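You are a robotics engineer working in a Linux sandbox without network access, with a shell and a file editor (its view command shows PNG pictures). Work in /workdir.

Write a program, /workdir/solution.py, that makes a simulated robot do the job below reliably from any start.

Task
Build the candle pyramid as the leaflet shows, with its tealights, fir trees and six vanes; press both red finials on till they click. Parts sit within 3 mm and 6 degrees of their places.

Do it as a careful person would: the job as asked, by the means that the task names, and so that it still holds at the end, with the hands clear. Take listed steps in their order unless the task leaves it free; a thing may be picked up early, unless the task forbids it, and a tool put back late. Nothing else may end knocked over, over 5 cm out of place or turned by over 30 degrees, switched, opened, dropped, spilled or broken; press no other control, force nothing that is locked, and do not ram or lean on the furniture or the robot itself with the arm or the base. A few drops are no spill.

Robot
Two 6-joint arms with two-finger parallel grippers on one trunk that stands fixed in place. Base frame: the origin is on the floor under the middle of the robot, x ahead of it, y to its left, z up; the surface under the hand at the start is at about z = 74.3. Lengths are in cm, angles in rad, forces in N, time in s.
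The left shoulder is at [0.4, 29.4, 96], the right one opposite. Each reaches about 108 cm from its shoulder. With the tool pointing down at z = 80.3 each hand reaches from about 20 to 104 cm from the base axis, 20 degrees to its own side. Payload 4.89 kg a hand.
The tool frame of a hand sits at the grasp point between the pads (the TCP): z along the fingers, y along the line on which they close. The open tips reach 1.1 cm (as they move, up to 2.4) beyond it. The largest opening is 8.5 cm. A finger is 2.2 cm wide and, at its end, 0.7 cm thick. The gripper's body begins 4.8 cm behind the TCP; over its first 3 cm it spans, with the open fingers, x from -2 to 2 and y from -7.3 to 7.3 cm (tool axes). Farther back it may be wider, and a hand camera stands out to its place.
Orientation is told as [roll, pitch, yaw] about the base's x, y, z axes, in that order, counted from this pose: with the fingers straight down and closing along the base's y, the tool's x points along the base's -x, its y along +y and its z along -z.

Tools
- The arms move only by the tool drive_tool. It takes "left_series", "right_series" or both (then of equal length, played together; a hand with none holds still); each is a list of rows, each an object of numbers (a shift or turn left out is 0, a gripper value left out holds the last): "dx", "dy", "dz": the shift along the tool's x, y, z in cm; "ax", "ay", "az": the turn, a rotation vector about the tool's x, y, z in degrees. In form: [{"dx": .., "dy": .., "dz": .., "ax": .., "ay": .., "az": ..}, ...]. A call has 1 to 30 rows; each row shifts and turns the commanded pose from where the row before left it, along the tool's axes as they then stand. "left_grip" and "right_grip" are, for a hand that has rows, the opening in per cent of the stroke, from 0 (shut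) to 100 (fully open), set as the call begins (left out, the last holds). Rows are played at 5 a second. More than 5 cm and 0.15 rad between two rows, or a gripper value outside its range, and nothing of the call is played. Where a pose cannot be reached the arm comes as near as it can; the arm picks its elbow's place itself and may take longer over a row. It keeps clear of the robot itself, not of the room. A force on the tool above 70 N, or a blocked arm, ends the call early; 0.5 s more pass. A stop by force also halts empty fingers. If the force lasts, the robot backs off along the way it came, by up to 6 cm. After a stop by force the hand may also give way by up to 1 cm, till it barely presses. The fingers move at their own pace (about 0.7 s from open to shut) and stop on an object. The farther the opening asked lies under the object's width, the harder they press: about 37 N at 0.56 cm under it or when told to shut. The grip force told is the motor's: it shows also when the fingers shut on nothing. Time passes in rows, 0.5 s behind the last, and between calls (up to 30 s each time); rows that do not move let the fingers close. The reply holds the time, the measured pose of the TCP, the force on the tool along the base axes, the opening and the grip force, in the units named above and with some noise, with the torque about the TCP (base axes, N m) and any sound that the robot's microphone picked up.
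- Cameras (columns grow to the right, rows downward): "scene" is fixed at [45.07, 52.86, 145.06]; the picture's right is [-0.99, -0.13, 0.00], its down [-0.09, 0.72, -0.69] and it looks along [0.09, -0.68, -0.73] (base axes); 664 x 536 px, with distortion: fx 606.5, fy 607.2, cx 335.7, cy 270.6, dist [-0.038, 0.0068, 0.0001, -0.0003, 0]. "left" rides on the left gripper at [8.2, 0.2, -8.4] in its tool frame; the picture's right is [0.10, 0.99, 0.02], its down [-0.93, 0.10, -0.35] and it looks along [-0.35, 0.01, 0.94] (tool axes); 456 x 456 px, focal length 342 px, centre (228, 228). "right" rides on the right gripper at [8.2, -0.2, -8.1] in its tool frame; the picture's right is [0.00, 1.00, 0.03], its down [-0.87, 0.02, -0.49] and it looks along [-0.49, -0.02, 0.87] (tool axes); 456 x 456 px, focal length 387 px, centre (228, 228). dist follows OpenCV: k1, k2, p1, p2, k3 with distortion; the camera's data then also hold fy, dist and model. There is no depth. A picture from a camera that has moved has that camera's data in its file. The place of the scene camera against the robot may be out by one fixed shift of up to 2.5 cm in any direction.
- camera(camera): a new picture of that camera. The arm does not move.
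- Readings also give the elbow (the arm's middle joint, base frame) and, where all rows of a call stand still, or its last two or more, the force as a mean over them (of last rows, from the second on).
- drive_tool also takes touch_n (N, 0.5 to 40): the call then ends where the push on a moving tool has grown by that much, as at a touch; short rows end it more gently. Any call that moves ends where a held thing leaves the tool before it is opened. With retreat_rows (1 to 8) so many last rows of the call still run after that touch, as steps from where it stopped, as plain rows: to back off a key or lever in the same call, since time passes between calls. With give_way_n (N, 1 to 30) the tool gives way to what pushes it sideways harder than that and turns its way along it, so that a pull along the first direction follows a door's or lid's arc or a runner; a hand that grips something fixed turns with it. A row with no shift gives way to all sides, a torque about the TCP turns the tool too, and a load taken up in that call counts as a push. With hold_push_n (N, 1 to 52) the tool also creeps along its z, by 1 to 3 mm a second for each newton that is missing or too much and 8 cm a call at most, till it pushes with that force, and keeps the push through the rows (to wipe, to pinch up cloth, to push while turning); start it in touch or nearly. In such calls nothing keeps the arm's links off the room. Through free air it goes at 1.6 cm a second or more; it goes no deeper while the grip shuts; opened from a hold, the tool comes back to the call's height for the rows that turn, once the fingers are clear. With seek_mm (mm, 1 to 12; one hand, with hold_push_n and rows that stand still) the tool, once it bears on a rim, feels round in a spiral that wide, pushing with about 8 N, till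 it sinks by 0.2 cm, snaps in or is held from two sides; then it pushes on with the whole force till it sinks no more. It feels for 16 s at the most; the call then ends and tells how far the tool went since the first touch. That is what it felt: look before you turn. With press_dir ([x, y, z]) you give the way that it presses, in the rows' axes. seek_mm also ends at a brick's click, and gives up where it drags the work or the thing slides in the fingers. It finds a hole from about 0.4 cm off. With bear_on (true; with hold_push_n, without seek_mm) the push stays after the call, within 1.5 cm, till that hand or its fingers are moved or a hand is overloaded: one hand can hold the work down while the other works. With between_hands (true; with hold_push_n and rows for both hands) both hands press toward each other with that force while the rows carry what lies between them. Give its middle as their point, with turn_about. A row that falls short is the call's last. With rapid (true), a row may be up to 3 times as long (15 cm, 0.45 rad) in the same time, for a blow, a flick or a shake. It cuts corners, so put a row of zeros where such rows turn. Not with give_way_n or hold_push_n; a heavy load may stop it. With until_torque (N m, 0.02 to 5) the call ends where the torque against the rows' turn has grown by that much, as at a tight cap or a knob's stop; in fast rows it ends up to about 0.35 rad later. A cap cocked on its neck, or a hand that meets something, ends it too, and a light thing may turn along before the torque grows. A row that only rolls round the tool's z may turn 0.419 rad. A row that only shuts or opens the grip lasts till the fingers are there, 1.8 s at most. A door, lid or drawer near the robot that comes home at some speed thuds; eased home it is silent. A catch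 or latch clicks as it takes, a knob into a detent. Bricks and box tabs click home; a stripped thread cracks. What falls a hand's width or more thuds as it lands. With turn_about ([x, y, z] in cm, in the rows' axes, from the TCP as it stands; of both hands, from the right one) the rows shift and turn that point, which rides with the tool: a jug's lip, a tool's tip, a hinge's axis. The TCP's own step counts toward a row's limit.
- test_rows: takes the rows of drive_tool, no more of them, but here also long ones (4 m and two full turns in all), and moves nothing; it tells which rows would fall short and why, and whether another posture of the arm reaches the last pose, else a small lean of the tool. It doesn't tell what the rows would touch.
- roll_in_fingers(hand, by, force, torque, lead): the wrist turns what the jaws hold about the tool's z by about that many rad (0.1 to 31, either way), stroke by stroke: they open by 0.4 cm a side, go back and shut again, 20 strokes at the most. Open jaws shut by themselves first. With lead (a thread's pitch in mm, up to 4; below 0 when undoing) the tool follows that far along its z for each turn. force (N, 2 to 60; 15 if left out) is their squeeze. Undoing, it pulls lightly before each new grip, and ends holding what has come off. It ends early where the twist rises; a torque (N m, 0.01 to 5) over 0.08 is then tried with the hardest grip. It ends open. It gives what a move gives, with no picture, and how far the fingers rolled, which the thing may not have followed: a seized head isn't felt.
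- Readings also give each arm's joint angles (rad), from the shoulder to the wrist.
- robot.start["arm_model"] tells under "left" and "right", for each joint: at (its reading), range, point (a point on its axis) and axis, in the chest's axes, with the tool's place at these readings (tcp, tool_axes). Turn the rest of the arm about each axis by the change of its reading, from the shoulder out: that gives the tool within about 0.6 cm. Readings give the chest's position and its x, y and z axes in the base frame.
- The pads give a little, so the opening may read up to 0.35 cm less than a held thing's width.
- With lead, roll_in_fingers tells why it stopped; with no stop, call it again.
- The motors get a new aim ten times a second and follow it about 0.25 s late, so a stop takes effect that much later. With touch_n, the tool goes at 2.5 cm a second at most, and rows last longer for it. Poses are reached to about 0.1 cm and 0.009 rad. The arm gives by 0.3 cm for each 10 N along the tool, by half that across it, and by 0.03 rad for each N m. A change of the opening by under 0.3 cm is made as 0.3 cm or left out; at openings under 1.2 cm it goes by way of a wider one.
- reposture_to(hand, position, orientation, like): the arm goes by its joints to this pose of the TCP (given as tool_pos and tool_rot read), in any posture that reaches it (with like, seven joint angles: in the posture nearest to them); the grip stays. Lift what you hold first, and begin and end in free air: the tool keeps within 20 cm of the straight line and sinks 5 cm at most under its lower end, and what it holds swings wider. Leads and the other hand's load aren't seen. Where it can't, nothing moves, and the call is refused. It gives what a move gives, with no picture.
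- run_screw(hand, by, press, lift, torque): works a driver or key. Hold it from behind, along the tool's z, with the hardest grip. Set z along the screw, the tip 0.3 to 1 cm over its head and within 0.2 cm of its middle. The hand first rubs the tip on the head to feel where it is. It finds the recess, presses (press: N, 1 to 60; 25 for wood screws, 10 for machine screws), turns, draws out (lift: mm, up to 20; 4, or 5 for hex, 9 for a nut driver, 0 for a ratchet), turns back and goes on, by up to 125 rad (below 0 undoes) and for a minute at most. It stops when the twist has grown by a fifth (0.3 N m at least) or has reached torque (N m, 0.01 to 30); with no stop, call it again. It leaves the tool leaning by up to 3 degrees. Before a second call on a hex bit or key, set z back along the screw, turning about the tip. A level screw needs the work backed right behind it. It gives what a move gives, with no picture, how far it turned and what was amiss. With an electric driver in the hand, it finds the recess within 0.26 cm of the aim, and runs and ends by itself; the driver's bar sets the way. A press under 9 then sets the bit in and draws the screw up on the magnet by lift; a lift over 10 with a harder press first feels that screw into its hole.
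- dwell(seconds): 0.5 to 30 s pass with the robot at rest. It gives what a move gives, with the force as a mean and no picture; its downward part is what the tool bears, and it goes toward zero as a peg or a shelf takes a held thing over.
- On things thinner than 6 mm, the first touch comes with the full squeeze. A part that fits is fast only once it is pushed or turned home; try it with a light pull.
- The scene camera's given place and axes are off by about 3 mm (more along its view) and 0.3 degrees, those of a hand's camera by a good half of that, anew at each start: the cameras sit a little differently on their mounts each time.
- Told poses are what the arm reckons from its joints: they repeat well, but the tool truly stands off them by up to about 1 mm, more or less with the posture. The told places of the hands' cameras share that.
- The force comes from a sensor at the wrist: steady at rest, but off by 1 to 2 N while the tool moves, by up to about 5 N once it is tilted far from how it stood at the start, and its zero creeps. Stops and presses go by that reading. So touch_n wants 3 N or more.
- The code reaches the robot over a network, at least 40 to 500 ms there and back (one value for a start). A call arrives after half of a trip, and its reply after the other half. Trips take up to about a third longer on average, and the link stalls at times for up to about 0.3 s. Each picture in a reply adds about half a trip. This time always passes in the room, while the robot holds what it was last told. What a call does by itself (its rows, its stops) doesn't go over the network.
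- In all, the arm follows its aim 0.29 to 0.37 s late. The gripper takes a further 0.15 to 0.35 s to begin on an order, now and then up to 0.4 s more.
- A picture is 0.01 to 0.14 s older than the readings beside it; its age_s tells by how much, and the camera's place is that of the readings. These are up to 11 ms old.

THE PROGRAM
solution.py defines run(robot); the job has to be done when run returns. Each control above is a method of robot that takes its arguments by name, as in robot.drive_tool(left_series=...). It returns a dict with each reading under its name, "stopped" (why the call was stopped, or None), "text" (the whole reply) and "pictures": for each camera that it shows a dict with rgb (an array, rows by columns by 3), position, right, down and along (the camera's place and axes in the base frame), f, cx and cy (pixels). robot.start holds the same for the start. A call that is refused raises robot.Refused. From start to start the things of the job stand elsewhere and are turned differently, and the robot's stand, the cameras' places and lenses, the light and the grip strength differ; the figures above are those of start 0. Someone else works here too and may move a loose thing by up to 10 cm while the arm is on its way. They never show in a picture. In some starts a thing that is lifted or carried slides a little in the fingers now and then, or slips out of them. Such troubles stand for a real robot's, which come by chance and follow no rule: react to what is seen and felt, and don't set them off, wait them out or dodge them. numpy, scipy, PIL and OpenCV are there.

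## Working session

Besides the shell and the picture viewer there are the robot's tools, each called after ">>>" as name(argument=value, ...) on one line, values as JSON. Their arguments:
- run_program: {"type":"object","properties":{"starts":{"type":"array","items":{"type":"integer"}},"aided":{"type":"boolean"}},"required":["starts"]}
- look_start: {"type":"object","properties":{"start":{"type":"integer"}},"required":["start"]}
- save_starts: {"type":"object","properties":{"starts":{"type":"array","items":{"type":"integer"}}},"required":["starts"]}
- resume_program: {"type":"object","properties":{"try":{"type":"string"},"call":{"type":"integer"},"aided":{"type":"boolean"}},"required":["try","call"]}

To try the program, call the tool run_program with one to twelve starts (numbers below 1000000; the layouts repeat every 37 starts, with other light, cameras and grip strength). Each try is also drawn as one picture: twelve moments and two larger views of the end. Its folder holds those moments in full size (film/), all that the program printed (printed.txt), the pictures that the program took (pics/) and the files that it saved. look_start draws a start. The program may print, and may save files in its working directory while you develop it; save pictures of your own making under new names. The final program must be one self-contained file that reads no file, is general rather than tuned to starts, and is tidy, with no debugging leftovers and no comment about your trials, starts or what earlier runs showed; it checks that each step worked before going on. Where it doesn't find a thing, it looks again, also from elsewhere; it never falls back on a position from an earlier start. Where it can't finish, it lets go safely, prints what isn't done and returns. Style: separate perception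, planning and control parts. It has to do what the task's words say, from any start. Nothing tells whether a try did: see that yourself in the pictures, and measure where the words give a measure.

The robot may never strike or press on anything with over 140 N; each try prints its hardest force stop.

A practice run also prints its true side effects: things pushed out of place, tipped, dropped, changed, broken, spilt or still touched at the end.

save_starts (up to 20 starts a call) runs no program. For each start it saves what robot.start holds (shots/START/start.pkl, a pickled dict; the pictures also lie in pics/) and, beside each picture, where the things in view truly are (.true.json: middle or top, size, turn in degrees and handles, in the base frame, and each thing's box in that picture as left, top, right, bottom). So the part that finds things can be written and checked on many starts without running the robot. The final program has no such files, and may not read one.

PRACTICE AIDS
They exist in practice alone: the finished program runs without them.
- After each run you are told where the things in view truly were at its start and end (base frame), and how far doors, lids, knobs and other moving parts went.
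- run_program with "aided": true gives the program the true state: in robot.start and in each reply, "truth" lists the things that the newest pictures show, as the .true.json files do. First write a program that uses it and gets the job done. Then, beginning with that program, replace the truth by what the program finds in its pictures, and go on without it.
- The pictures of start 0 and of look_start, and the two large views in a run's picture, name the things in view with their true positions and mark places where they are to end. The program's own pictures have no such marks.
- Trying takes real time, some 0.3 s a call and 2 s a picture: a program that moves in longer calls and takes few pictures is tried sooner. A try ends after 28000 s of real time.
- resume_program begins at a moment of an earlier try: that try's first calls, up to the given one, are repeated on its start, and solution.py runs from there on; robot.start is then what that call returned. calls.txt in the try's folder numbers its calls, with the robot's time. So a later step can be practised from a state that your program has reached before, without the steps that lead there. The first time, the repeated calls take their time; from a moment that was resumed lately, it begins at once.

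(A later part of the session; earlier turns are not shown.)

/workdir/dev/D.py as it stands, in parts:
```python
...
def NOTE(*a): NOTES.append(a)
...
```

>>> run_program(starts=[15,31,56,57,41,49])

```text
start 15: the simulator could not run this start; take another

start 31: the simulator could not run this start; take another

start 56: the program ran to its end; ended at 1968 s after 969 calls; force stops 0; side effects: none; picture: runs/031_start56/film.png
truly, at the start (base frame, cm): red tealight middle [55.1, 14.5, 76.6], turned 120.0 degrees; red tealight middle [45.5, -5.6, 76.6], turned -31.0 degrees; red tealight middle [43.5, -10.8, 76.6], turned -141.0 degrees; red tealight middle [43.0, -18.8, 76.6], turned -62.0 degrees; turntable with spindle middle [62.0, 11.3, 85.9], turned -91.0 degrees; green fir tree middle [48.2, 5.8, 78.8], turned -22.0 degrees; green fir tree middle [45.8, 10.9, 78.8], turned -128.0 degrees; green fir tree middle [58.1, 21.6, 78.8], turned -134.0 degrees; turned post middle [62.2, 19.9, 83.6], turned -173.0 degrees; turned post middle [62.4, 25.6, 83.6], turned -91.0 degrees; brown crossbar middle [38.8, -10.3, 77.1], turned 75.0 degrees; slotted vane hub middle [67.0, -38.2, 77.7], turned 33.0 degrees; wooden vane middle [37.4, -31.8, 77.1], turned 10.0 degrees; wooden vane middle [36.6, -48.9, 76.1], turned 20.0 degrees; wooden vane middle [46.0, -28.9, 77.5], turned -91.0 degrees; wooden vane middle [45.7, -40.8, 77.5], turned -91.0 degrees
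truly, at the end (base frame, cm): red tealight middle [52.6, -14.8, 78.5], turned 74.0 degrees; red tealight middle [52.9, -3.0, 78.5], turned -88.0 degrees; red tealight middle [62.3, -15.1, 78.5], turned -160.0 degrees; red tealight middle [62.6, -3.3, 78.5], turned -43.0 degrees; turntable with spindle middle [57.7, -9.1, 86.7], turned 148.0 degrees; green fir tree middle [55.1, -9.0, 81.5], turned -82.0 degrees; green fir tree middle [59.0, -11.5, 81.5], turned 5.0 degrees; green fir tree middle [59.1, -6.9, 81.5], turned 104.0 degrees; turned post middle [57.9, 0.5, 84.0], turned 152.0 degrees; turned post middle [57.4, -18.6, 84.0], turned -139.0 degrees; brown crossbar middle [57.6, -9.1, 90.1], turned 88.0 degrees; slotted vane hub middle [57.7, -9.1, 96.4], turned -139.0 degrees; wooden vane middle [56.6, -3.3, 96.0], turned 101.0 degrees; wooden vane middle [52.1, -7.1, 96.0], turned 161.0 degrees; wooden vane middle [53.2, -13.0, 96.0], turned -139.0 degrees; wooden vane middle [58.7, -14.9, 96.0], turned -79.0 degrees
The pyramid is built.

start 57: the program ran to its end; ended at 1830 s after 1008 calls; force stops 0; side effects: none; picture: runs/031_start57/film.png
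truly, at the start (base frame, cm): red tealight middle [46.1, -0.2, 76.2], turned -158.0 degrees; red tealight middle [48.0, -4.7, 76.2], turned -42.0 degrees; red tealight middle [35.9, -18.2, 75.8], turned -120.0 degrees; red tealight middle [48.3, -14.1, 76.2], turned -171.0 degrees; turntable with spindle middle [62.4, 12.9, 85.5], turned -85.0 degrees; green fir tree middle [51.0, 6.4, 78.4], turned -75.0 degrees; green fir tree middle [56.6, 9.3, 78.4], turned 144.0 degrees; green fir tree middle [57.0, 34.3, 77.6], turned -120.0 degrees; turned post middle [61.6, 21.5, 83.2], turned -85.0 degrees; turned post middle [61.3, 30.2, 83.1], turned -55.0 degrees; brown crossbar middle [41.4, -8.0, 76.7], turned 89.0 degrees; slotted vane hub middle [67.0, -34.4, 77.3], turned 159.0 degrees; wooden vane middle [41.4, -28.4, 76.4], turned 162.0 degrees; wooden vane middle [39.7, -51.2, 75.6], turned -55.0 degrees; wooden vane middle [39.6, -36.9, 75.7], turned -164.0 degrees; wooden vane middle [54.2, -44.0, 76.7], turned -112.0 degrees
truly, at the end (base frame, cm): red tealight middle [56.0, -14.3, 78.1], turned 173.0 degrees; red tealight middle [65.8, -13.5, 78.1], turned -32.0 degrees; red tealight middle [55.0, -2.5, 78.1], turned -169.0 degrees; red tealight middle [64.7, -1.6, 78.1], turned -151.0 degrees; turntable with spindle middle [60.4, -8.0, 86.4], turned -148.0 degrees; green fir tree middle [59.1, -10.4, 81.1], turned -79.0 degrees; green fir tree middle [63.1, -8.0, 81.1], turned 1.0 degrees; green fir tree middle [59.0, -5.8, 81.1], turned 159.0 degrees; turned post middle [59.5, 1.6, 83.7], turned -120.0 degrees; turned post middle [61.2, -17.5, 83.7], turned -91.0 degrees; brown crossbar middle [60.4, -8.0, 89.8], turned 95.0 degrees; slotted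 vane hub middle [60.4, -8.0, 96.0], turned -77.0 degrees; wooden vane middle [54.7, -6.3, 95.7], turned 163.0 degrees; wooden vane middle [64.7, -4.0, 95.7], turned 43.0 degrees; wooden vane middle [59.0, -2.2, 95.7], turned 103.0 degrees; wooden vane middle [56.0, -12.1, 95.7], turned -137.0 degrees
Setback: no way to take up a vane.
Setback: no way to take up a vane.
The pyramid is built.

start 41: the program ran to its end; ended at 1728 s after 939 calls; force stops 0; side effects: none; picture: runs/031_start41/film.png
truly, at the start (base frame, cm): red tealight middle [55.5, 15.4, 76.2], turned 157.0 degrees; red tealight middle [58.0, 0.6, 76.2], turned 108.0 degrees; red tealight middle [48.9, 12.2, 76.2], turned 14.0 degrees; red tealight middle [60.6, -15.1, 76.2], turned 55.0 degrees; turntable with spindle middle [72.3, 20.8, 85.4], turned -79.0 degrees; green fir tree middle [65.4, 16.7, 78.5], turned 178.0 degrees; green fir tree middle [55.3, 21.6, 78.5], turned 167.0 degrees; green fir tree middle [52.4, 35.1, 78.5], turned 19.0 degrees; turned post middle [69.6, 26.5, 83.0], turned -39.0 degrees; turned post middle [68.5, 36.9, 83.0], turned -24.0 degrees; brown crossbar middle [54.1, -1.8, 76.8], turned 97.0 degrees; slotted vane hub middle [82.8, -24.4, 77.4], turned -121.0 degrees; wooden vane middle [54.9, -26.0, 75.7], turned -169.0 degrees; wooden vane middle [60.4, -34.2, 77.1], turned -79.0 degrees; wooden vane middle [65.4, -21.3, 77.1], turned -79.0 degrees; wooden vane middle [66.8, -32.8, 76.1], turned -59.0 degrees
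truly, at the end (base frame, cm): red tealight middle [78.3, -4.6, 78.1], turned 155.0 degrees; red tealight middle [66.7, 5.1, 78.1], turned 56.0 degrees; red tealight middle [68.9, -6.5, 78.1], turned 9.0 degrees; red tealight middle [76.1, 6.8, 78.1], turned 67.0 degrees; turntable with spindle middle [72.5, 0.2, 86.2], turned 175.0 degrees; green fir tree middle [70.1, -0.9, 81.1], turned 148.0 degrees; green fir tree middle [74.7, -1.3, 81.1], turned -23.0 degrees; green fir tree middle [72.8, 2.8, 81.1], turned -115.0 degrees; turned post middle [70.7, 9.4, 83.6], turned -77.0 degrees; turned post middle [74.3, -9.1, 83.6], turned -60.0 degrees; brown crossbar middle [72.5, 0.2, 89.6], turned 101.0 degrees; slotted vane hub middle [72.5, 0.2, 95.7], turned 38.0 degrees; wooden vane middle [73.4, -5.6, 95.4], turned -82.0 degrees; wooden vane middle [68.0, -3.4, 95.4], turned -142.0 degrees; wooden vane middle [71.7, 6.0, 95.4], turned 98.0 degrees; wooden vane middle [67.1, 2.4, 95.4], turned 158.0 degrees
The pyramid is built.

start 49: the program ran to its end; ended at 2013 s after 970 calls; force stops 0; side effects: none; picture: runs/031_start49/film.png
truly, at the start (base frame, cm): red tealight middle [37.0, 11.5, 75.4], turned 134.0 degrees; red tealight middle [37.1, 4.8, 75.4], turned 7.0 degrees; red tealight middle [35.1, -5.7, 75.4], turned 87.0 degrees; red tealight middle [38.7, -11.7, 75.4], turned -147.0 degrees; turntable with spindle middle [35.1, 31.2, 84.6], turned 52.0 degrees; green fir tree middle [41.9, 14.2, 77.7], turned -74.0 degrees; green fir tree middle [45.9, 22.8, 77.7], turned 50.0 degrees; green fir tree middle [46.4, 35.7, 77.7], turned -51.0 degrees; turned post middle [54.0, 27.7, 82.4], turned -90.0 degrees;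 turned post middle [54.0, 33.4, 82.4], turned -90.0 degrees; brown crossbar middle [30.7, -1.5, 75.9], turned 90.0 degrees; slotted vane hub middle [60.5, -28.9, 76.6], turned 81.0 degrees; wooden vane middle [31.2, -22.6, 75.7], turned 97.0 degrees; wooden vane middle [25.7, -37.8, 74.6], turned -94.0 degrees; wooden vane middle [39.5, -21.4, 76.3], turned -90.0 degrees; wooden vane middle [37.3, -34.3, 75.9], turned 157.0 degrees
truly, at the end (base frame, cm): red tealight middle [55.4, -7.2, 77.3], turned 108.0 degrees; red tealight middle [45.6, -7.4, 77.3], turned -39.0 degrees; red tealight middle [45.6, 4.4, 77.3], turned 126.0 degrees; red tealight middle [55.3, 4.5, 77.3], turned -118.0 degrees; turntable with spindle middle [50.5, -1.4, 85.5], turned 3.0 degrees; green fir tree middle [50.6, -4.1, 80.3], turned -43.0 degrees; green fir tree middle [52.7, 0.0, 80.3], turned -113.0 degrees; green fir tree middle [48.1, -0.2, 80.3], turned -159.0 degrees; turned post middle [50.4, 8.1, 82.8], turned -131.0 degrees; turned post middle [50.6, -10.9, 82.8], turned -141.0 degrees; brown crossbar middle [50.5, -1.4, 88.9], turned 90.0 degrees; slotted vane hub middle [50.4, -1.4, 95.1], turned 174.0 degrees; wooden vane middle [52.8, -6.8, 94.8], turned -66.0 degrees; wooden vane middle [56.3, -2.0, 94.8], turned -6.0 degrees; wooden vane middle [53.9, 3.4, 94.7], turned 54.0 degrees; wooden vane middle [44.6, -0.8, 94.7], turned 174.0 degrees
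Setback: the fingers met something.
Setback: the finial needs another grip.
The pyramid is built.
```

```bash
cd /workdir && ls runs | tail -8 && md5sum solution.py && grep -c "NOTE(" solution.py; ls runs/031_start49 runs/031_start49/film
```

```text
030_start1
030_start19
030_start2
030_start20
031_start41
031_start49
031_start56
031_start57
b23ffef02872c30e4bfbf6d813a852e8  solution.py
0
runs/031_start49:
calls.txt
film
film.png
pics
printed.txt
solution.py

runs/031_start49/film:
00_0s.png
01_47s.png
02_110s.png
03_183s.png
04_294s.png
05_469s.png
06_733s.png
07_909s.png
08_1125s.png
09_1388s.png
10_1712s.png
11_2013s.png
```

View /workdir/runs/031_start49/film.png

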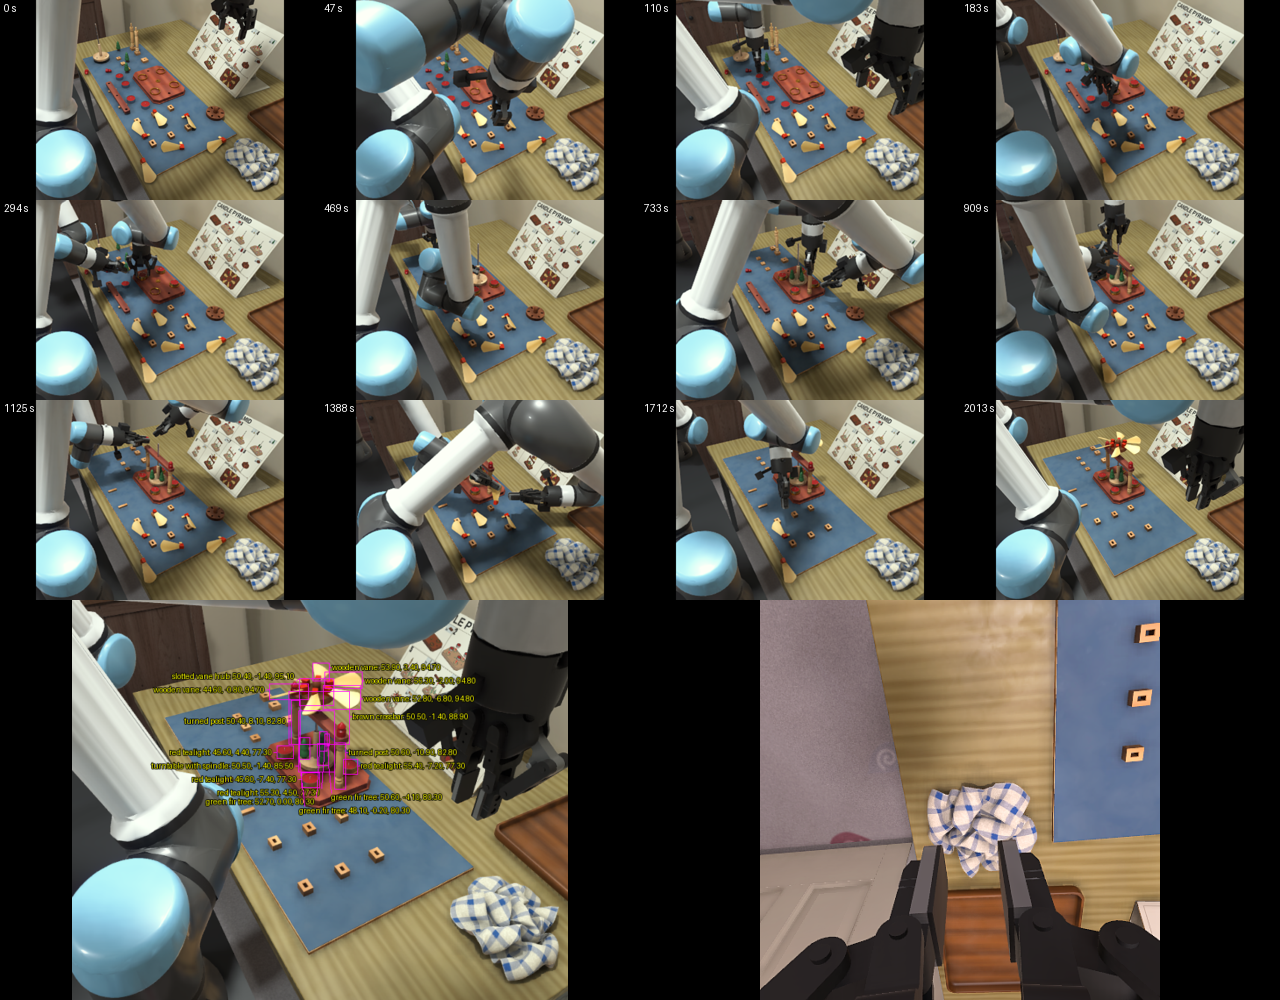

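>>> run_program(starts=[52,68,339,452,565,679])

```text
start 52: the program ran to its end; ended at 2071 s after 976 calls; force stops 0; side effects: none; picture: runs/032_start52/film.png
truly, at the start (base frame, cm): red tealight middle [61.0, 6.9, 75.0], turned -18.0 degrees; red tealight middle [71.2, -3.2, 75.0], turned 118.0 degrees; red tealight middle [74.6, -7.7, 75.0], turned 8.0 degrees; red tealight middle [80.3, -17.0, 75.0], turned 60.0 degrees; turntable with spindle middle [72.4, 19.4, 84.3], turned -50.0 degrees; green fir tree middle [69.6, 9.9, 77.3], turned -90.0 degrees; green fir tree middle [62.9, 12.1, 77.3], turned 151.0 degrees; green fir tree middle [66.3, 32.0, 77.3], turned -107.0 degrees; turned post middle [66.9, 26.0, 82.0], turned -50.0 degrees; turned post middle [63.2, 30.3, 82.0], turned -50.0 degrees; brown crossbar middle [69.1, -11.4, 75.5], turned 132.0 degrees; slotted vane hub middle [109.5, -24.2, 76.2], turned 175.0 degrees; wooden vane middle [76.1, -28.1, 74.8], turned 178.0 degrees; wooden vane middle [85.6, -41.4, 74.7], turned -99.0 degrees; wooden vane middle [87.6, -22.4, 75.3], turned -141.0 degrees; wooden vane middle [102.4, -37.9, 74.2], turned -7.0 degrees
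truly, at the end (base frame, cm): red tealight middle [82.7, 9.0, 76.9], turned 32.0 degrees; red tealight middle [90.4, -0.1, 76.9], turned 102.0 degrees; red tealight middle [82.9, -6.4, 76.9], turned 67.0 degrees; red tealight middle [75.2, 2.6, 76.9], turned 92.0 degrees; turntable with spindle middle [82.9, 1.3, 85.1], turned -106.0 degrees; green fir tree middle [80.3, 2.1, 79.9], turned -102.0 degrees; green fir tree middle [84.8, 3.2, 79.9], turned 80.0 degrees; green fir tree middle [83.5, -1.2, 79.9], turned 152.0 degrees; turned post middle [89.1, -5.9, 82.5], turned -63.0 degrees; turned post middle [76.6, 8.6, 82.5], turned -70.0 degrees; brown crossbar middle [82.8, 1.3, 88.5], turned 130.0 degrees; slotted vane hub middle [82.8, 1.3, 94.8], turned 53.0 degrees; wooden vane middle [79.3, -3.4, 94.4], turned -127.0 degrees; wooden vane middle [88.7, 0.6, 94.4], turned -7.0 degrees; wooden vane middle [86.4, 6.1, 94.4], turned 53.0 degrees; wooden vane middle [85.2, -4.1, 94.4], turned -67.0 degrees
Setback: no way to take up a vane.
The pyramid is built.

start 68: the program ran to its end; ended at 1705 s after 956 calls; force stops 0; side effects: none; picture: runs/032_start68/film.png
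truly, at the start (base frame, cm): red tealight middle [39.7, -0.6, 76.0], turned 60.0 degrees; red tealight middle [41.1, -8.0, 76.0], turned 35.0 degrees; red tealight middle [31.4, -22.5, 75.2], turned 22.0 degrees; red tealight middle [43.9, -16.6, 76.0], turned 86.0 degrees; turntable with spindle middle [55.5, 12.8, 85.0], turned -82.0 degrees; green fir tree middle [40.5, 15.7, 78.2], turned 72.0 degrees; green fir tree middle [47.3, 13.7, 78.2], turned -80.0 degrees; green fir tree middle [47.2, 18.4, 78.2], turned 26.0 degrees; turned post middle [54.3, 21.1, 82.7], turned -82.0 degrees; turned post middle [51.0, 26.5, 82.6], turned 134.0 degrees; brown crossbar middle [35.5, -11.2, 76.5], turned -69.0 degrees; slotted vane hub middle [67.0, -32.2, 77.1], turned 33.0 degrees; wooden vane middle [38.8, -29.0, 76.2], turned -12.0 degrees; wooden vane middle [40.8, -42.5, 76.2], turned -170.0 degrees; wooden vane middle [46.6, -28.0, 76.8], turned -82.0 degrees; wooden vane middle [47.7, -52.0, 75.6], turned -134.0 degrees
truly, at the end (base frame, cm): red tealight middle [50.8, -13.6, 77.8], turned 6.0 degrees; red tealight middle [60.0, -12.4, 77.8], turned -5.0 degrees; red tealight middle [49.1, -2.3, 77.8], turned 18.0 degrees; red tealight middle [58.4, -1.0, 77.8], turned 118.0 degrees; turntable with spindle middle [54.6, -7.3, 85.8], turned 160.0 degrees; green fir tree middle [55.6, -4.9, 80.8], turned 160.0 degrees; green fir tree middle [56.3, -9.3, 80.8], turned 149.0 degrees; turned post middle [53.3, 1.8, 83.2], turned -124.0 degrees; turned post middle [55.9, -16.4, 83.2], turned 106.0 degrees; brown crossbar middle [54.6, -7.3, 89.1], turned -82.0 degrees; slotted vane hub middle [54.7, -7.3, 95.1], turned -159.0 degrees; wooden vane middle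 [50.2, -3.7, 94.8], turned 141.0 degrees; wooden vane middle [60.0, -5.3, 94.8], turned 21.0 degrees; wooden vane middle [49.3, -9.4, 94.8], turned -159.0 degrees; wooden vane middle [59.1, -11.0, 94.8], turned -39.0 degrees; wooden vane middle [55.6, -1.7, 94.8], turned 81.0 degrees
The pyramid is built.

start 339: the program ran to its end; ended at 1821 s after 933 calls; force stops 0; side effects: none; picture: runs/032_start339/film.png
truly, at the start (base frame, cm): red tealight middle [45.1, 15.7, 74.7], turned 31.0 degrees; red tealight middle [44.7, 6.3, 74.7], turned -96.0 degrees; red tealight middle [35.9, -2.2, 74.7], turned -83.0 degrees; red tealight middle [46.2, -4.5, 74.7], turned -162.0 degrees; turntable with spindle middle [61.6, 25.0, 84.0], turned -86.0 degrees; green fir tree middle [45.0, 22.6, 76.9], turned -160.0 degrees; green fir tree middle [51.0, 25.2, 76.9], turned 121.0 degrees; green fir tree middle [54.0, 40.3, 76.9], turned 7.0 degrees; turned post middle [61.0, 33.6, 81.7], turned 180.0 degrees; turned post middle [60.6, 39.3, 81.7], turned -86.0 degrees; brown crossbar middle [38.3, 1.5, 75.2], turned -80.0 degrees; slotted vane hub middle [65.3, -14.9, 75.8], turned -86.0 degrees; wooden vane middle [41.7, -19.1, 74.9], turned -52.0 degrees; wooden vane middle [38.2, -31.4, 74.3], turned -61.0 degrees; wooden vane middle [48.6, -20.8, 75.3], turned -84.0 degrees; wooden vane middle [45.6, -35.9, 74.2], turned -81.0 degrees
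truly, at the end (base frame, cm): red tealight middle [64.4, -1.3, 76.6], turned 30.0 degrees; red tealight middle [63.7, 10.5, 76.6], turned -58.0 degrees; red tealight middle [54.8, -2.0, 76.6], turned -38.0 degrees; red tealight middle [54.0, 9.9, 76.6], turned -135.0 degrees; turntable with spindle middle [59.2, 4.3, 84.8], turned -72.0 degrees; green fir tree middle [61.2, 2.5, 79.6], turned -88.0 degrees; green fir tree middle [59.8, 6.8, 79.6], turned 118.0 degrees; green fir tree middle [56.7, 3.5, 79.6], turned -37.0 degrees; turned post middle [58.5, 13.8, 82.1], turned 153.0 degrees; turned post middle [59.9, -5.2, 82.1], turned -119.0 degrees; brown crossbar middle [59.2, 4.3, 88.2], turned -86.0 degrees; slotted vane hub middle [59.2, 4.3, 94.5], turned 13.0 degrees; wooden vane middle [65.0, 5.6, 94.1], turned 13.0 degrees; wooden vane middle [60.9, 9.9, 94.1], turned 73.0 degrees; wooden vane middle [53.4, 2.9, 94.1], turned -167.0 degrees; wooden vane middle [55.1, 8.6, 94.1], turned 133.0 degrees
Setback: a vane slipped out of the fingers.
The pyramid is built.

start 452: the program ran to its end; ended at 1816 s after 1001 calls; force stops 0; side effects: none; picture: runs/032_start452/film.png
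truly, at the start (base frame, cm): red tealight middle [42.2, 9.8, 75.2], turned 92.0 degrees; red tealight middle [43.1, -0.1, 75.2], turned -145.0 degrees; red tealight middle [33.8, -4.0, 75.0], turned -165.0 degrees; red tealight middle [34.8, -10.3, 75.0], turned -154.0 degrees; turntable with spindle middle [57.8, 21.9, 84.7], turned -78.0 degrees; turned post middle [56.0, 30.5, 82.4], turned -78.0 degrees; turned post middle [56.0, 34.0, 82.3], turned -154.0 degrees; brown crossbar middle [39.5, -3.5, 75.8], turned 117.0 degrees; slotted vane hub middle [69.5, -23.3, 76.4], turned -151.0 degrees; wooden vane middle [44.0, -23.5, 76.1], turned -78.0 degrees; wooden vane middle [38.4, -32.3, 75.0], turned 77.0 degrees; wooden vane middle [51.4, -21.9, 76.1], turned -78.0 degrees; wooden vane middle [54.6, -35.3, 75.7], turned -29.0 degrees; wooden vane middle [58.8, -20.3, 76.1], turned -78.0 degrees; wooden vane middle [61.4, -32.2, 76.1], turned -78.0 degrees; red finial middle [30.5, 22.0, 75.3], turned -15.0 degrees
truly, at the end (base frame, cm): red tealight middle [66.8, -3.6, 77.2], turned 79.0 degrees; red tealight middle [64.4, 8.2, 77.2], turned -171.0 degrees; red tealight middle [54.6, 6.2, 77.2], turned -135.0 degrees; red tealight middle [57.1, -5.7, 77.2], turned 146.0 degrees; turntable with spindle middle [60.6, 1.3, 85.6], turned -93.0 degrees; green fir tree middle [62.1, 3.6, 80.3], turned 164.0 degrees; green fir tree middle [57.9, 1.4, 80.3], turned 179.0 degrees; turned post middle [58.7, 10.8, 82.8], turned -109.0 degrees; turned post middle [62.6, -8.3, 82.8], turned 110.0 degrees; brown crossbar middle [60.7, 1.3, 89.0], turned 102.0 degrees; slotted vane hub middle [60.6, 1.3, 95.4], turned -51.0 degrees; wooden vane middle [62.7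, 7.0, 95.2], turned 69.0 degrees; wooden vane middle [33.7, 23.0, 75.5], turned -130.0 degrees; wooden vane middle [64.4, -3.4, 95.2], turned -51.0 degrees; wooden vane middle [54.7, 0.3, 94.8], turned -171.0 degrees; wooden vane middle [58.5, -4.4, 94.9], turned -111.0 degrees
Setback: a vane slipped out of the fingers.
Setback: the fingers met something.
Setback: the fingers met something.
Setback: the fingers met something.
Setback: the fingers met something.
Setback: the fingers met something.
Setback: the fingers met something.
Setback: the fingers met something.
Setback: the fingers met something.
Setback: the fingers met something.
Stopped: the fingers met something. Not done: 1 x vane.

start 565: the program ran to its end; ended at 2003 s after 983 calls; force stops 0; side effects: none; picture: runs/032_start565/film.png
truly, at the start (base frame, cm): red tealight middle [59.6, 8.6, 76.4], turned -132.0 degrees; red tealight middle [61.4, 1.8, 76.4], turned -46.0 degrees; red tealight middle [59.6, -7.7, 76.4], turned -76.0 degrees; red tealight middle [61.1, -12.6, 76.4], turned -168.0 degrees; turntable with spindle middle [76.6, 16.7, 85.5], turned -89.0 degrees; green fir tree middle [69.2, 12.3, 78.6], turned 56.0 degrees; green fir tree middle [65.7, 19.4, 78.7], turned -125.0 degrees; green fir tree middle [74.5, 40.2, 77.8], turned 126.0 degrees; turned post middle [75.3, 22.8, 83.2], turned 151.0 degrees; turned post middle [76.3, 30.8, 83.3], turned -89.0 degrees; brown crossbar middle [54.5, -4.7, 77.0], turned 95.0 degrees; slotted vane hub middle [81.2, -33.4, 77.6], turned 113.0 degrees; wooden vane middle [55.3, -23.6, 77.3], turned -89.0 degrees; wooden vane middle [55.6, -35.5, 76.7], turned -33.0 degrees; wooden vane middle [62.6,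 -23.5, 77.3], turned -89.0 degrees; wooden vane middle [66.2, -34.5, 76.8], turned 17.0 degrees
truly, at the end (base frame, cm): red tealight middle [68.6, -9.4, 78.3], turned -152.0 degrees; red tealight middle [68.3, 2.1, 78.3], turned -109.0 degrees; red tealight middle [78.1, -9.2, 78.3], turned -101.0 degrees; red tealight middle [77.9, 2.4, 78.3], turned -110.0 degrees; turntable with spindle middle [73.2, -3.6, 86.4], turned 160.0 degrees; green fir tree middle [70.7, -4.0, 81.3], turned 21.0 degrees; green fir tree middle [74.9, -5.6, 81.3], turned 17.0 degrees; green fir tree middle [74.2, -1.1, 81.3], turned 14.0 degrees; turned post middle [73.4, -13.0, 83.8], turned 126.0 degrees; turned post middle [73.1, 5.8, 83.8], turned -118.0 degrees; brown crossbar middle [73.3, -3.5, 89.7], turned 91.0 degrees; slotted vane hub middle [73.3, -3.6, 95.9], turned -97.0 degrees; wooden vane middle [78.7, -1.3, 95.5], turned 23.0 degrees; wooden vane middle [68.6, -0.1, 95.6], turned 143.0 degrees; wooden vane middle [74.0, 2.2, 95.5], turned 83.0 degrees; wooden vane middle [72.5, -9.4, 95.5], turned -97.0 degrees
Setback: a crossbar slipped out of the fingers.
The pyramid is built.

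start 679: the program ran to its end; ended at 1774 s after 945 calls; force stops 0; side effects: none; picture: runs/032_start679/film.png
truly, at the start (base frame, cm): red tealight middle [52.3, 12.0, 75.6], turned 122.0 degrees; red tealight middle [55.2, 7.9, 75.6], turned -10.0 degrees; red tealight middle [55.6, -5.9, 75.6], turned -14.0 degrees; red tealight middle [42.1, 4.5, 75.2], turned 84.0 degrees; turntable with spindle middle [66.5, 28.1, 85.0], turned -76.0 degrees; green fir tree middle [56.9, 19.9, 77.9], turned -86.0 degrees; green fir tree middle [56.6, 31.0, 77.9], turned 35.0 degrees; green fir tree middle [66.9, 44.0, 77.9], turned -171.0 degrees; turned post middle [64.4, 36.5, 82.7], turned -76.0 degrees; turned post middle [63.0, 42.2, 82.7], turned -76.0 degrees; brown crossbar middle [47.1, 2.6, 76.1], turned 105.0 degrees; slotted vane hub middle [81.0, -18.7, 76.8], turned 16.0 degrees; wooden vane middle [63.6, -36.9, 74.8], turned -3.0 degrees; wooden vane middle [52.7, -28.7, 75.3], turned 138.0 degrees; wooden vane middle [61.6, -15.4, 76.5], turned -76.0 degrees; wooden vane middle [64.5, -27.2, 76.5], turned -76.0 degrees
truly, at the end (base frame, cm): red tealight middle [73.9, 2.4, 77.5], turned 131.0 degrees; red tealight middle [71.1, 14.0, 77.5], turned 27.0 degrees; red tealight middle [61.5, 11.6, 77.5], turned 26.0 degrees; red tealight middle [64.4, 0.0, 77.5], turned 40.0 degrees; turntable with spindle middle [67.7, 6.9, 85.9], turned -177.0 degrees; green fir tree middle [65.4, 5.5, 80.6], turned -141.0 degrees; green fir tree middle [67.6, 9.7, 80.6], turned -81.0 degrees; green fir tree middle [70.2, 5.7, 80.6], turned 129.0 degrees; turned post middle [65.4, 16.3, 83.1], turned -117.0 degrees; turned post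 middle [70.0, -2.4, 83.1], turned -121.0 degrees; brown crossbar middle [67.7, 7.0, 89.3], turned 104.0 degrees; slotted vane hub middle [67.7, 7.0, 95.6], turned -138.0 degrees; wooden vane middle [66.4, 12.8, 95.2], turned 102.0 degrees; wooden vane middle [62.0, 8.8, 95.2], turned 162.0 degrees; wooden vane middle [72.1, 11.0, 95.2], turned 42.0 degrees; wooden vane middle [69.0, 1.1, 95.3], turned -78.0 degrees
Setback: the fingers met something.
The pyramid is built.
```

```bash
cd /workdir/runs/032_start452 && tail -75 calls.txt | cut -c1-260; ls pics | tail -12
```

```text
927 1703.5 s drive_tool
928 1704.0 s camera
929 1705.8 s test_rows
930 1712.5 s drive_tool
931 1714.0 s drive_tool
932 1714.4 s test_rows
933 1719.8 s drive_tool
934 1722.1 s drive_tool
935 1723.3 s drive_tool
936 1724.8 s drive_tool
937 1725.1 s test_rows
938 1726.4 s drive_tool
939 1726.7 s test_rows
940 1728.6 s drive_tool
941 1730.9 s drive_tool
942 1732.2 s drive_tool
943 1733.7 s drive_tool
944 1733.9 s test_rows
945 1735.4 s drive_tool
946 1735.7 s test_rows
947 1737.6 s drive_tool
948 1739.9 s drive_tool
949 1741.2 s drive_tool
950 1742.7 s drive_tool
951 1743.0 s test_rows
952 1744.3 s drive_tool
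953 1744.6 s test_rows
954 1746.5 s drive_tool
955 1748.8 s drive_tool
956 1750.1 s drive_tool
957 1751.6 s drive_tool
958 1751.8 s test_rows
959 1753.2 s drive_tool
960 1753.5 s test_rows
961 1755.4 s drive_tool
962 1757.7 s drive_tool
963 1759.0 s drive_tool
964 1760.5 s drive_tool
965 1760.7 s test_rows
966 1762.0 s drive_tool
967 1762.4 s test_rows
968 1764.3 s drive_tool
969 1766.6 s drive_tool
970 1767.9 s drive_tool
971 1769.4 s drive_tool
972 1769.7 s test_rows
973 1771.0 s drive_tool
974 1771.3 s test_rows
975 1773.2 s drive_tool
976 1775.5 s drive_tool
977 1776.8 s drive_tool
978 1778.3 s drive_tool
979 1778.6 s test_rows
980 1779.9 s drive_tool
981 1780.2 s test_rows
982 1782.1 s drive_tool
983 1784.4 s drive_tool
984 1785.8 s drive_tool
985 1787.3 s drive_tool
986 1787.6 s test_rows
987 1788.9 s drive_tool
988 1789.2 s test_rows
989 1791.1 s drive_tool
990 1793.5 s drive_tool
991 1794.8 s drive_tool
992 1796.3 s drive_tool
993 1796.7 s test_rows
994 1801.4 s drive_tool
995 1805.5 s drive_tool
996 1806.8 s drive_tool
997 1808.3 s drive_tool
998 1808.4 s test_rows
999 1811.7 s drive_tool
1000 1811.9 s test_rows
1001 1816.2 s drive_tool
970_right.json
970_right.png
973_left.json
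973_left.png
976_left.json
976_left.png
983_right.json
983_right.png
984_left.json
984_left.png
990_left.json
990_left.png
```

```bash
cd /workdir && cat src/70_control.py; sed -n 1,94p src/60_grasps.py
```

```text
# ============================================================================ control


def rows_through(start, poses):
    rows = []
    for before, after in zip([start, *poses], poses):
        step = inverse(before) @ after
        values = [*step[:3, 3], *turn_vector(step) / DEG]
        rows.append({key: round(float(v), 4) for key, v in zip(("dx", "dy", "dz", "ax", "ay", "az"), values)})
    return rows


def apart(first, second):
    """How far two poses are apart; 0.1 rad counts as much as 1 cm."""
    return max(norm((first - second)[:3, 3]), 10 * norm(turn_vector(first @ inverse(second))))


def straight(start, goal, step):
    """Poses on the straight way to the goal, at most step apart."""
    count = int(np.ceil(max(apart(start, goal) / step, norm(turn_vector(goal @ inverse(start))) / 0.12, 1)))
    return np.array([blend(start, goal, k / count) for k in range(1, count + 1)])


class Rig:
    """Moves the arms, works the grippers and takes the pictures."""

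    def __init__(self, robot):
        self.robot, self.scene, self.palettes, self.snaps = robot, None, {}, 0
        self.hands = [Hand(side, robot.start) for side in SIDES]

    def partner(self, hand):
        return self.hands[hand is self.hands[0]]

    def nearest(self, point):
        return min(self.hands, key=lambda hand: norm(hand.rest[:3, 3] - point))

    def ask(self, control, hand, poses, **options):
        try:
            return control(**{f"{hand.side}_series": rows_through(hand.aim, poses)}, **options)
        except self.robot.Refused as refusal:
            raise NoWay(f"the {hand.side} arm refused ({refusal})") from refusal

    def drive(self, hand, poses, opening=None, **options):
        """Plays the poses as rows. Returns whether a touch that was asked for ended them."""
        if opening is not None:
            options[f"{hand.side}_grip"] = float(np.clip(100 * opening / 8.5, 0, 100))
        poses = list(poses)
        for _ in range(len(poses) // 30 + 6):
            if not poses:
                return False
            batch = poses[:30]
            reply = self.ask(self.robot.drive_tool, hand, batch, **options)
            for each in self.hands:
                each.read(reply)
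            self.snaps += reply.get("heard", "").count("snap") - reply.get("heard", "").count("pop")
            stopped = reply["stopped"] or "out of reach" * ("out of reach" in reply["text"])
            if not stopped:
                hand.aim, poses = batch[-1], poses[30:]
            elif "as much as was asked" in stopped:
                run = (batch[-1] - hand.aim)[:3, 3]
                share = dot((hand.pose - hand.aim)[:3, 3], run) / (dot(run, run) + 1e-9)
                hand.aim = blend(hand.aim, batch[-1], np.clip(share, 0, 1))
                return True
            else:
                hand.aim = hand.pose
                NOTE("stopped", stopped[:70], hand.opening, hand.squeeze)
                if "left the tool" not in stopped:
                    break
                if hand.load and not self.holds(hand):
                    self.scene.lost.append(hand.unload())
                    raise Slipped(f"a {self.scene.lost[-1].kind} slipped out of the fingers")
                poses = poses[np.argmin([apart(hand.pose, pose) for pose in batch]):]
        raise Setback(f"the {hand.side} arm did not arrive ({stopped})")

    def reaches(self, hand, poses):
        """Whether the robot itself would play the poses to the end."""
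        return "fall short" not in self.ask(self.robot.test_rows, hand, poses[::-(len(poses) // 30 + 1)][::-1])["text"]

    def travel(self, hand, goal, opening=None):
        """Goes through free air to the goal if there is a way, and says whether there was."""
        crowd = self.partner(hand).spheres()
        for poses in itertools.islice(free_routes(hand, goal, self.scene, crowd, max(hand.opening, opening or 0)), 5):
            if self.reaches(hand, poses):
                hand.trail = [*hand.trail[-60:], *poses]
                self.drive(hand, poses, opening)
                hand.aim = blend(hand.aim, hand.pose, 0.25)
                return True
            NOTE("refused", hand.side, sphere_gaps(*hand.spheres(poses), *crowd).min(), poses, self.hands)
        return False

    def go(self, hand, goal, opening=None):
        """Travels to the goal: if need be by way of the rest pose, or after the other arm has made way."""
        partner = self.partner(hand)
        if self.travel(hand, goal, opening):
            return
        for each in [hand] if partner.load else [partner, hand, partner]:
            if apart(each.pose, each.rest) > 1 and self.travel(each, each.rest) and self.travel(hand, goal, opening):
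                return
        raise NoWay(f"no free way for the {hand.side} arm")

    def park(self, hand):
        """Takes the arm out of the way; a loaded one stays over the table if it can."""
        waiting = tool_pose(self.scene.base.point(-36 * hand.kinematics.mirror[1], -14, 14), np.zeros(3))
        if not (hand.load and self.travel(hand, waiting)) and apart(hand.pose, hand.rest) > 1:
            self.go(hand, hand.rest)

    def untangle(self):
        """Brings both arms to rest, in whichever order they can get there."""
        for hand in 2 * sorted(self.hands, key=lambda each: not each.load):
            if apart(hand.pose, hand.rest) > 1:
                self.travel(hand, hand.rest)

    def rise(self, hand, height):
        """Goes straight up to the height, as far as the arm reaches."""
        poses = straight(hand.aim, shift(0, 0, max(height - hand.aim[2, 3], 0)) @ hand.aim, 3)
        self.drive(hand, poses[np.minimum.accumulate(hand.kinematics.slack(poses)) > 0])

    def slide(self, hand, goal, step=0.5, touch=None):
        """Goes straight to the goal; with touch (N) it stops at that force and says so."""
        return self.drive(hand, straight(hand.aim, goal, step), **({"touch_n": touch} if touch else {}))

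    def centre(self, hand, goal, nose):
        """Goes to the goal and then nudges the tool until a point of it (nose) is in place."""
        if self.slide(hand, goal, 0.4, 4):
            return False
        for _ in range(3):
            miss = apply(goal, nose) - apply(hand.pose, nose)
            NOTE("miss", miss)
            if abs(miss[:2]).max() < 0.055:
                break
            self.slide(hand, shift(0.8 * miss * (abs(miss) > 0.05)) @ hand.aim)
        return True

    def set_fingers(self, hand, opening):
        self.drive(hand, [hand.aim], opening)

    def grip_gently(self, hand, width):
        """Closes in short strokes, each a little tighter, until the pads just hold."""
        for under in np.arange(0.13, 0.3, 0.02):
            self.set_fingers(hand, width - under + 0.4)
            self.set_fingers(hand, width - under)
            first = hand.squeeze
            self.slide(hand, hand.aim)
            NOTE("gentle", under, first, hand.squeeze)
            if min(first, hand.squeeze) > 1.05:
                break

    def holds(self, hand):
        """Whether the hand still has its part. A gentle grip hardly shows in the readings, so there it looks."""
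        return hand.grips or hand.load.kind == "tealight" and not is_gone(hand.load, self.view(hand), [])

    def back_off(self, hand):
        self.slide(hand, hand.aim @ shift(0, 0, -APPROACH), 1.2)

    def press(self, hand, direction, force=52):
        """Pushes harder and harder, up to the force, until something snaps home; then eases off."""
        start, snaps = hand.aim, self.snaps
        for _ in range(20):
            if self.snaps > snaps or -dot(hand.force, direction) > force:
                break
            self.slide(hand, shift(0.15 * direction) @ hand.aim)
            NOTE("pressing", hand.force, local(start, hand.pose[:3, 3]), self.snaps)
        self.slide(hand, start)

    def view(self, hand):
        """A picture by the hand's camera, taken once the arm has settled."""
        time.sleep(0.45)
        picture = self.robot.camera(camera=hand.side)["pictures"][hand.side]
        hand.pose = told_pose(picture) @ inverse(hand.told_mount)
        view = View(picture, told_pose(picture) @ hand.correction, hand.side,
                    {each.side: each.pose for each in self.hands}, [each.fingers() for each in self.hands])
        view.palette = self.palettes.get(hand.side)
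        return view

    def look(self, hand, target, distance, penalty, sees=None):
        """Brings the hand's camera to a good place (see vantages) and takes a picture there."""
        partner = self.partner(hand)
        crowd = partner.spheres() if partner.load else hand.neighbour
        trouble = NoWay(f"the {hand.side} camera finds no place to look from")
        for pose in itertools.islice(vantages(hand, target, distance, penalty, self.scene.obstacles(), crowd, sees), 4):
            try:
                self.go(hand, pose)
                return self.view(hand)
            except NoWay as setback:
                NOTE("look failed", str(setback))
                trouble = setback
        raise trouble

    def look_round(self, hand, points, elevation, screens, earlier=(), count=2):
        """Close views of some points from well apart, past the bodies that may screen them."""
        target, views = points.mean(0), []
        screens = [body for body in screens if body.distance(points).min() > 0.3]

        def penalty(directions, _):
            return (25 * (np.arcsin(directions[:, 2]) - elevation * DEG) ** 2
                    + sum(14 * (directions @ unit(view.eye - target)) ** 2 for view in views)
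                    + sum(5 * (directions @ unit(view.eye - target)) ** 2 for view in earlier))

        def sees(eye):
            return not any(body.screens(points, eye, 0.25).any() for body in screens)

        for _ in range(count):
            views.append(self.look(hand, target, 20, penalty, sees))
        return views


APPROACH, SHOVE, TURNING_COST, REGRIP_COST = 4.5, 3.0, 3.0, 16.0


@dataclass(eq=False)
class Grasp:
    """A tool pose in a part's frame, the width between the pads, and a cost in seconds.

    Where the pads meet the part's faces at an angle, normal is that of the faces.
    """
    tool: np.ndarray
    width: float
    cost: float
    gap: float = 1.0
    normal: np.ndarray = None

    @property
    def opening(self):
        return self.width + self.gap

    @property
    def held(self):
        """The part's pose in the tool frame once the pads have squared it up."""
        normal = EY if self.normal is None else self.normal @ self.tool[:3, :3]
        return about(tip_reach(self.width) * EZ, turn_onto(normal, np.sign(normal[1]) * EY)) @ inverse(self.tool)


def pinches(tips, closing, approach, width, cost, gap=1.0, normal=None):
    """The two grasps, half a turn apart, that put the middle of the finger tips at a point."""
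    origin = np.asarray(tips) - tip_reach(width) * unit(approach)
    return [Grasp(frame(origin, side * closing, approach), width, cost, gap, normal) for side in (1, -1)]


def with_narrow(grasps):
    """The grasps, and each of them again with the fingers hardly wider than the part."""
    return grasps + [replace(grasp, cost=grasp.cost + 5, gap=0.5) for grasp in grasps]


def leaning_pinches(scale, half_width, height, costs, x=0.0, deeper=0.0, beyond=np.inf, gap=1.0):
    """Grasps across a part's y axis, by their lean from its z axis (costs maps degrees to cost).

    The pads' lowest corner is at the given height, and they reach no more than so far beyond
    the axis, which leaves room for the ground under a lying part.
    """
    grasps = []
    for degrees, cost in costs.items():
        sine, cosine, side = np.sin(abs(degrees) * DEG), np.cos(degrees * DEG), -1 if degrees < 0 else 1
        corner = np.interp(abs(degrees), (0, 15, 30, 60, 90), (-1.1, -0.6, -0.3, 0.3, 0.8)) + deeper * sine
        corner = min(corner, scale * beyond - 2.2 * max(cosine, 0))
        tips = [scale * x + side * (corner + 1.1 * cosine), 0, scale * height + 1.1 * sine]
        grasps += pinches(tips, EY, [side * sine, 0, -cosine], 2 * scale * half_width, cost, gap)
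    return grasps


def blade_pinches(scale, x, y, degrees, depth, cost, twist=0, gap=1.0):
    """Grasps on a blade's faces, from the given direction in its plane, past a point by depth."""
    blade = BLADE @ shift(x, y, 0) @ turn(EX * twist * DEG)
    approach = -blade[:3, :3] @ heading(degrees * DEG)
    tips = scale * blade[:3, 3] + depth * approach
    return pinches(tips, blade[:3, 2], approach, 0.24 * scale, cost, gap, BLADE[:3, 2])


def vane_pickups(vane):
    """Grasps that lift a vane as it lies: by the blade's faces, the block, the blade's edges, or block and tenon."""
    scale, grasps, leans = vane.scale, [], (0, 20, -20, 38, -38)
    for edge, lean, twist, depth in itertools.product((1, -1), leans, (0, 12, -12, 24, -24), (0.55, 0.1)):
        grasps += blade_pinches(scale, 2.5, edge * 0.6, edge * (90 + lean), depth,
                                4.3 - 6 * depth + abs(twist) / 8 + abs(lean) / 20, twist, 0.9 + abs(twist) / 50)
    for end, lean, twist, depth in itertools.product((1, -1), leans, (0, 15, -15), (0.6, 0.2)):
        block = shift(scale * np.array([0.15, 0, 0.9])) @ turn(EX * twist * DEG) @ turn(EY * lean * DEG)
        grasps += pinches(apply(block, [-1.1, 0, -end * depth]), block[:3, 1], -end * block[:3, 2], 1.1 * scale,
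                          2.4 - 4 * depth + abs(twist) / 8 + abs(lean) / 20, 1.1 + abs(twist) / 50, EY)
    for face, x, lean, twist, depth in itertools.product((1, -1), (2.9, 3.8), leans, (0, 12, -12), (0.6, 0.3)):
        blade = shift(scale * apply(BLADE, x * EX)) @ turn(EX * (BLADE_PITCH + twist * DEG)) @ turn(EY * lean * DEG)
        tips = apply(blade, [-1.1, 0, -face * (depth + abs(twist) / 45)])
        grasps += pinches(tips, blade[:3, 1], -face * blade[:3, 2], 2 * scale * blade_half_width(x),
                          5 + x - 3 * depth + abs(twist) / 8 + abs(lean) / 20)
    down = -unit(vane.pose[2, :3] * [0, 1, 1])
    if abs(down[1]) > 0.9:
        across = cross(EX, down)
        corners = scale * np.vstack(vane.shape.hulls[:2])
        ends = (corners @ across).min(), (corners @ across).max()
        tips = np.mean(ends) * across + ((corners @ down).max() - 0.15) * down
        grasps += pinches(tips, across, -vane.pose[2, :3], ends[1] - ends[0], 4.5, normal=EZ)
    return grasps


@lru_cache(maxsize=None)
def grasps_of(kind, scale):
    """The grasps with which a part can be put into the pyramid."""
    lean = lambda *sizes, **options: leaning_pinches(scale, *sizes, **options)
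    if kind == "tealight":
        return with_narrow(lean(1.85, 0.72, {0: 0, 15: 2, 30: 5}))
```

```bash
cd /workdir/runs/032_start452 && ls pics | sort -n | grep png | tail -32 | tr '\n' ' '; python - <<'E'
import cv2,glob,numpy as np,os
F=sorted(glob.glob('pics/*.png'),key=lambda f:int(os.path.basename(f).split('_')[0]))[-16:]
ims=[]
for f in F:
    im=cv2.resize(cv2.imread(f),(340,340)); cv2.putText(im,os.path.basename(f),(3,14),0,.5,(255,255,255),1); ims.append(im)
cv2.imwrite('/workdir/v/a.png',np.vstack([np.hstack(ims[k:k+4]) for k in range(0,16,4)]))
E
sed -n 880,927p calls.txt | awk '{printf "%s %s %s | ",$1,$2,substr($4,1,3)}'
```

```text
860_left.png 866_left.png 871_right.png 875_right.png 883_left.png 884_right.png 887_right.png 891_right.png 897_right.png 903_right.png 906_right.png 909_left.png 912_left.png 917_right.png 918_left.png 924_left.png 935_right.png 939_left.png 942_right.png 945_right.png 951_left.png 952_right.png 955_right.png 958_right.png 962_right.png 967_right.png 970_right.png 973_left.png 976_left.png 983_right.png 984_left.png 990_left.png 880 1612.6 dri | 881 1613.2 cam | 882 1613.4 tes | 883 1616.5 dri | 884 1617.1 cam | 885 1619.5 dri | 886 1623.0 dri | 887 1624.3 dri | 888 1625.9 dri | 889 1626.4 cam | 890 1627.0 cam | 891 1627.7 tes | 892 1631.0 dri | 893 1631.6 cam | 894 1631.8 tes | 895 1635.1 dri | 896 1635.7 cam | 897 1636.4 tes | 898 1643.2 dri | 899 1645.5 dri | 900 1646.0 cam | 901 1648.4 dri | 902 1649.7 dri | 903 1651.2 dri | 904 1653.1 dri | 905 1653.7 cam | 906 1654.4 tes | 907 1659.1 dri | 908 1659.6 cam | 909 1660.8 tes | 910 1666.8 dri | 911 1667.3 cam | 912 1668.3 tes | 913 1673.8 dri | 914 1674.3 cam | 915 1677.4 tes | 916 1683.7 dri | 917 1684.0 tes | 918 1687.4 dri | 919 1687.7 tes | 920 1693.6 dri | 921 1694.1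 cam | 922 1694.7 cam | 923 1697.8 dri | 924 1699.2 dri | 925 1700.7 dri | 926 1702.0 dri | 927 1703.5 dri | 
```

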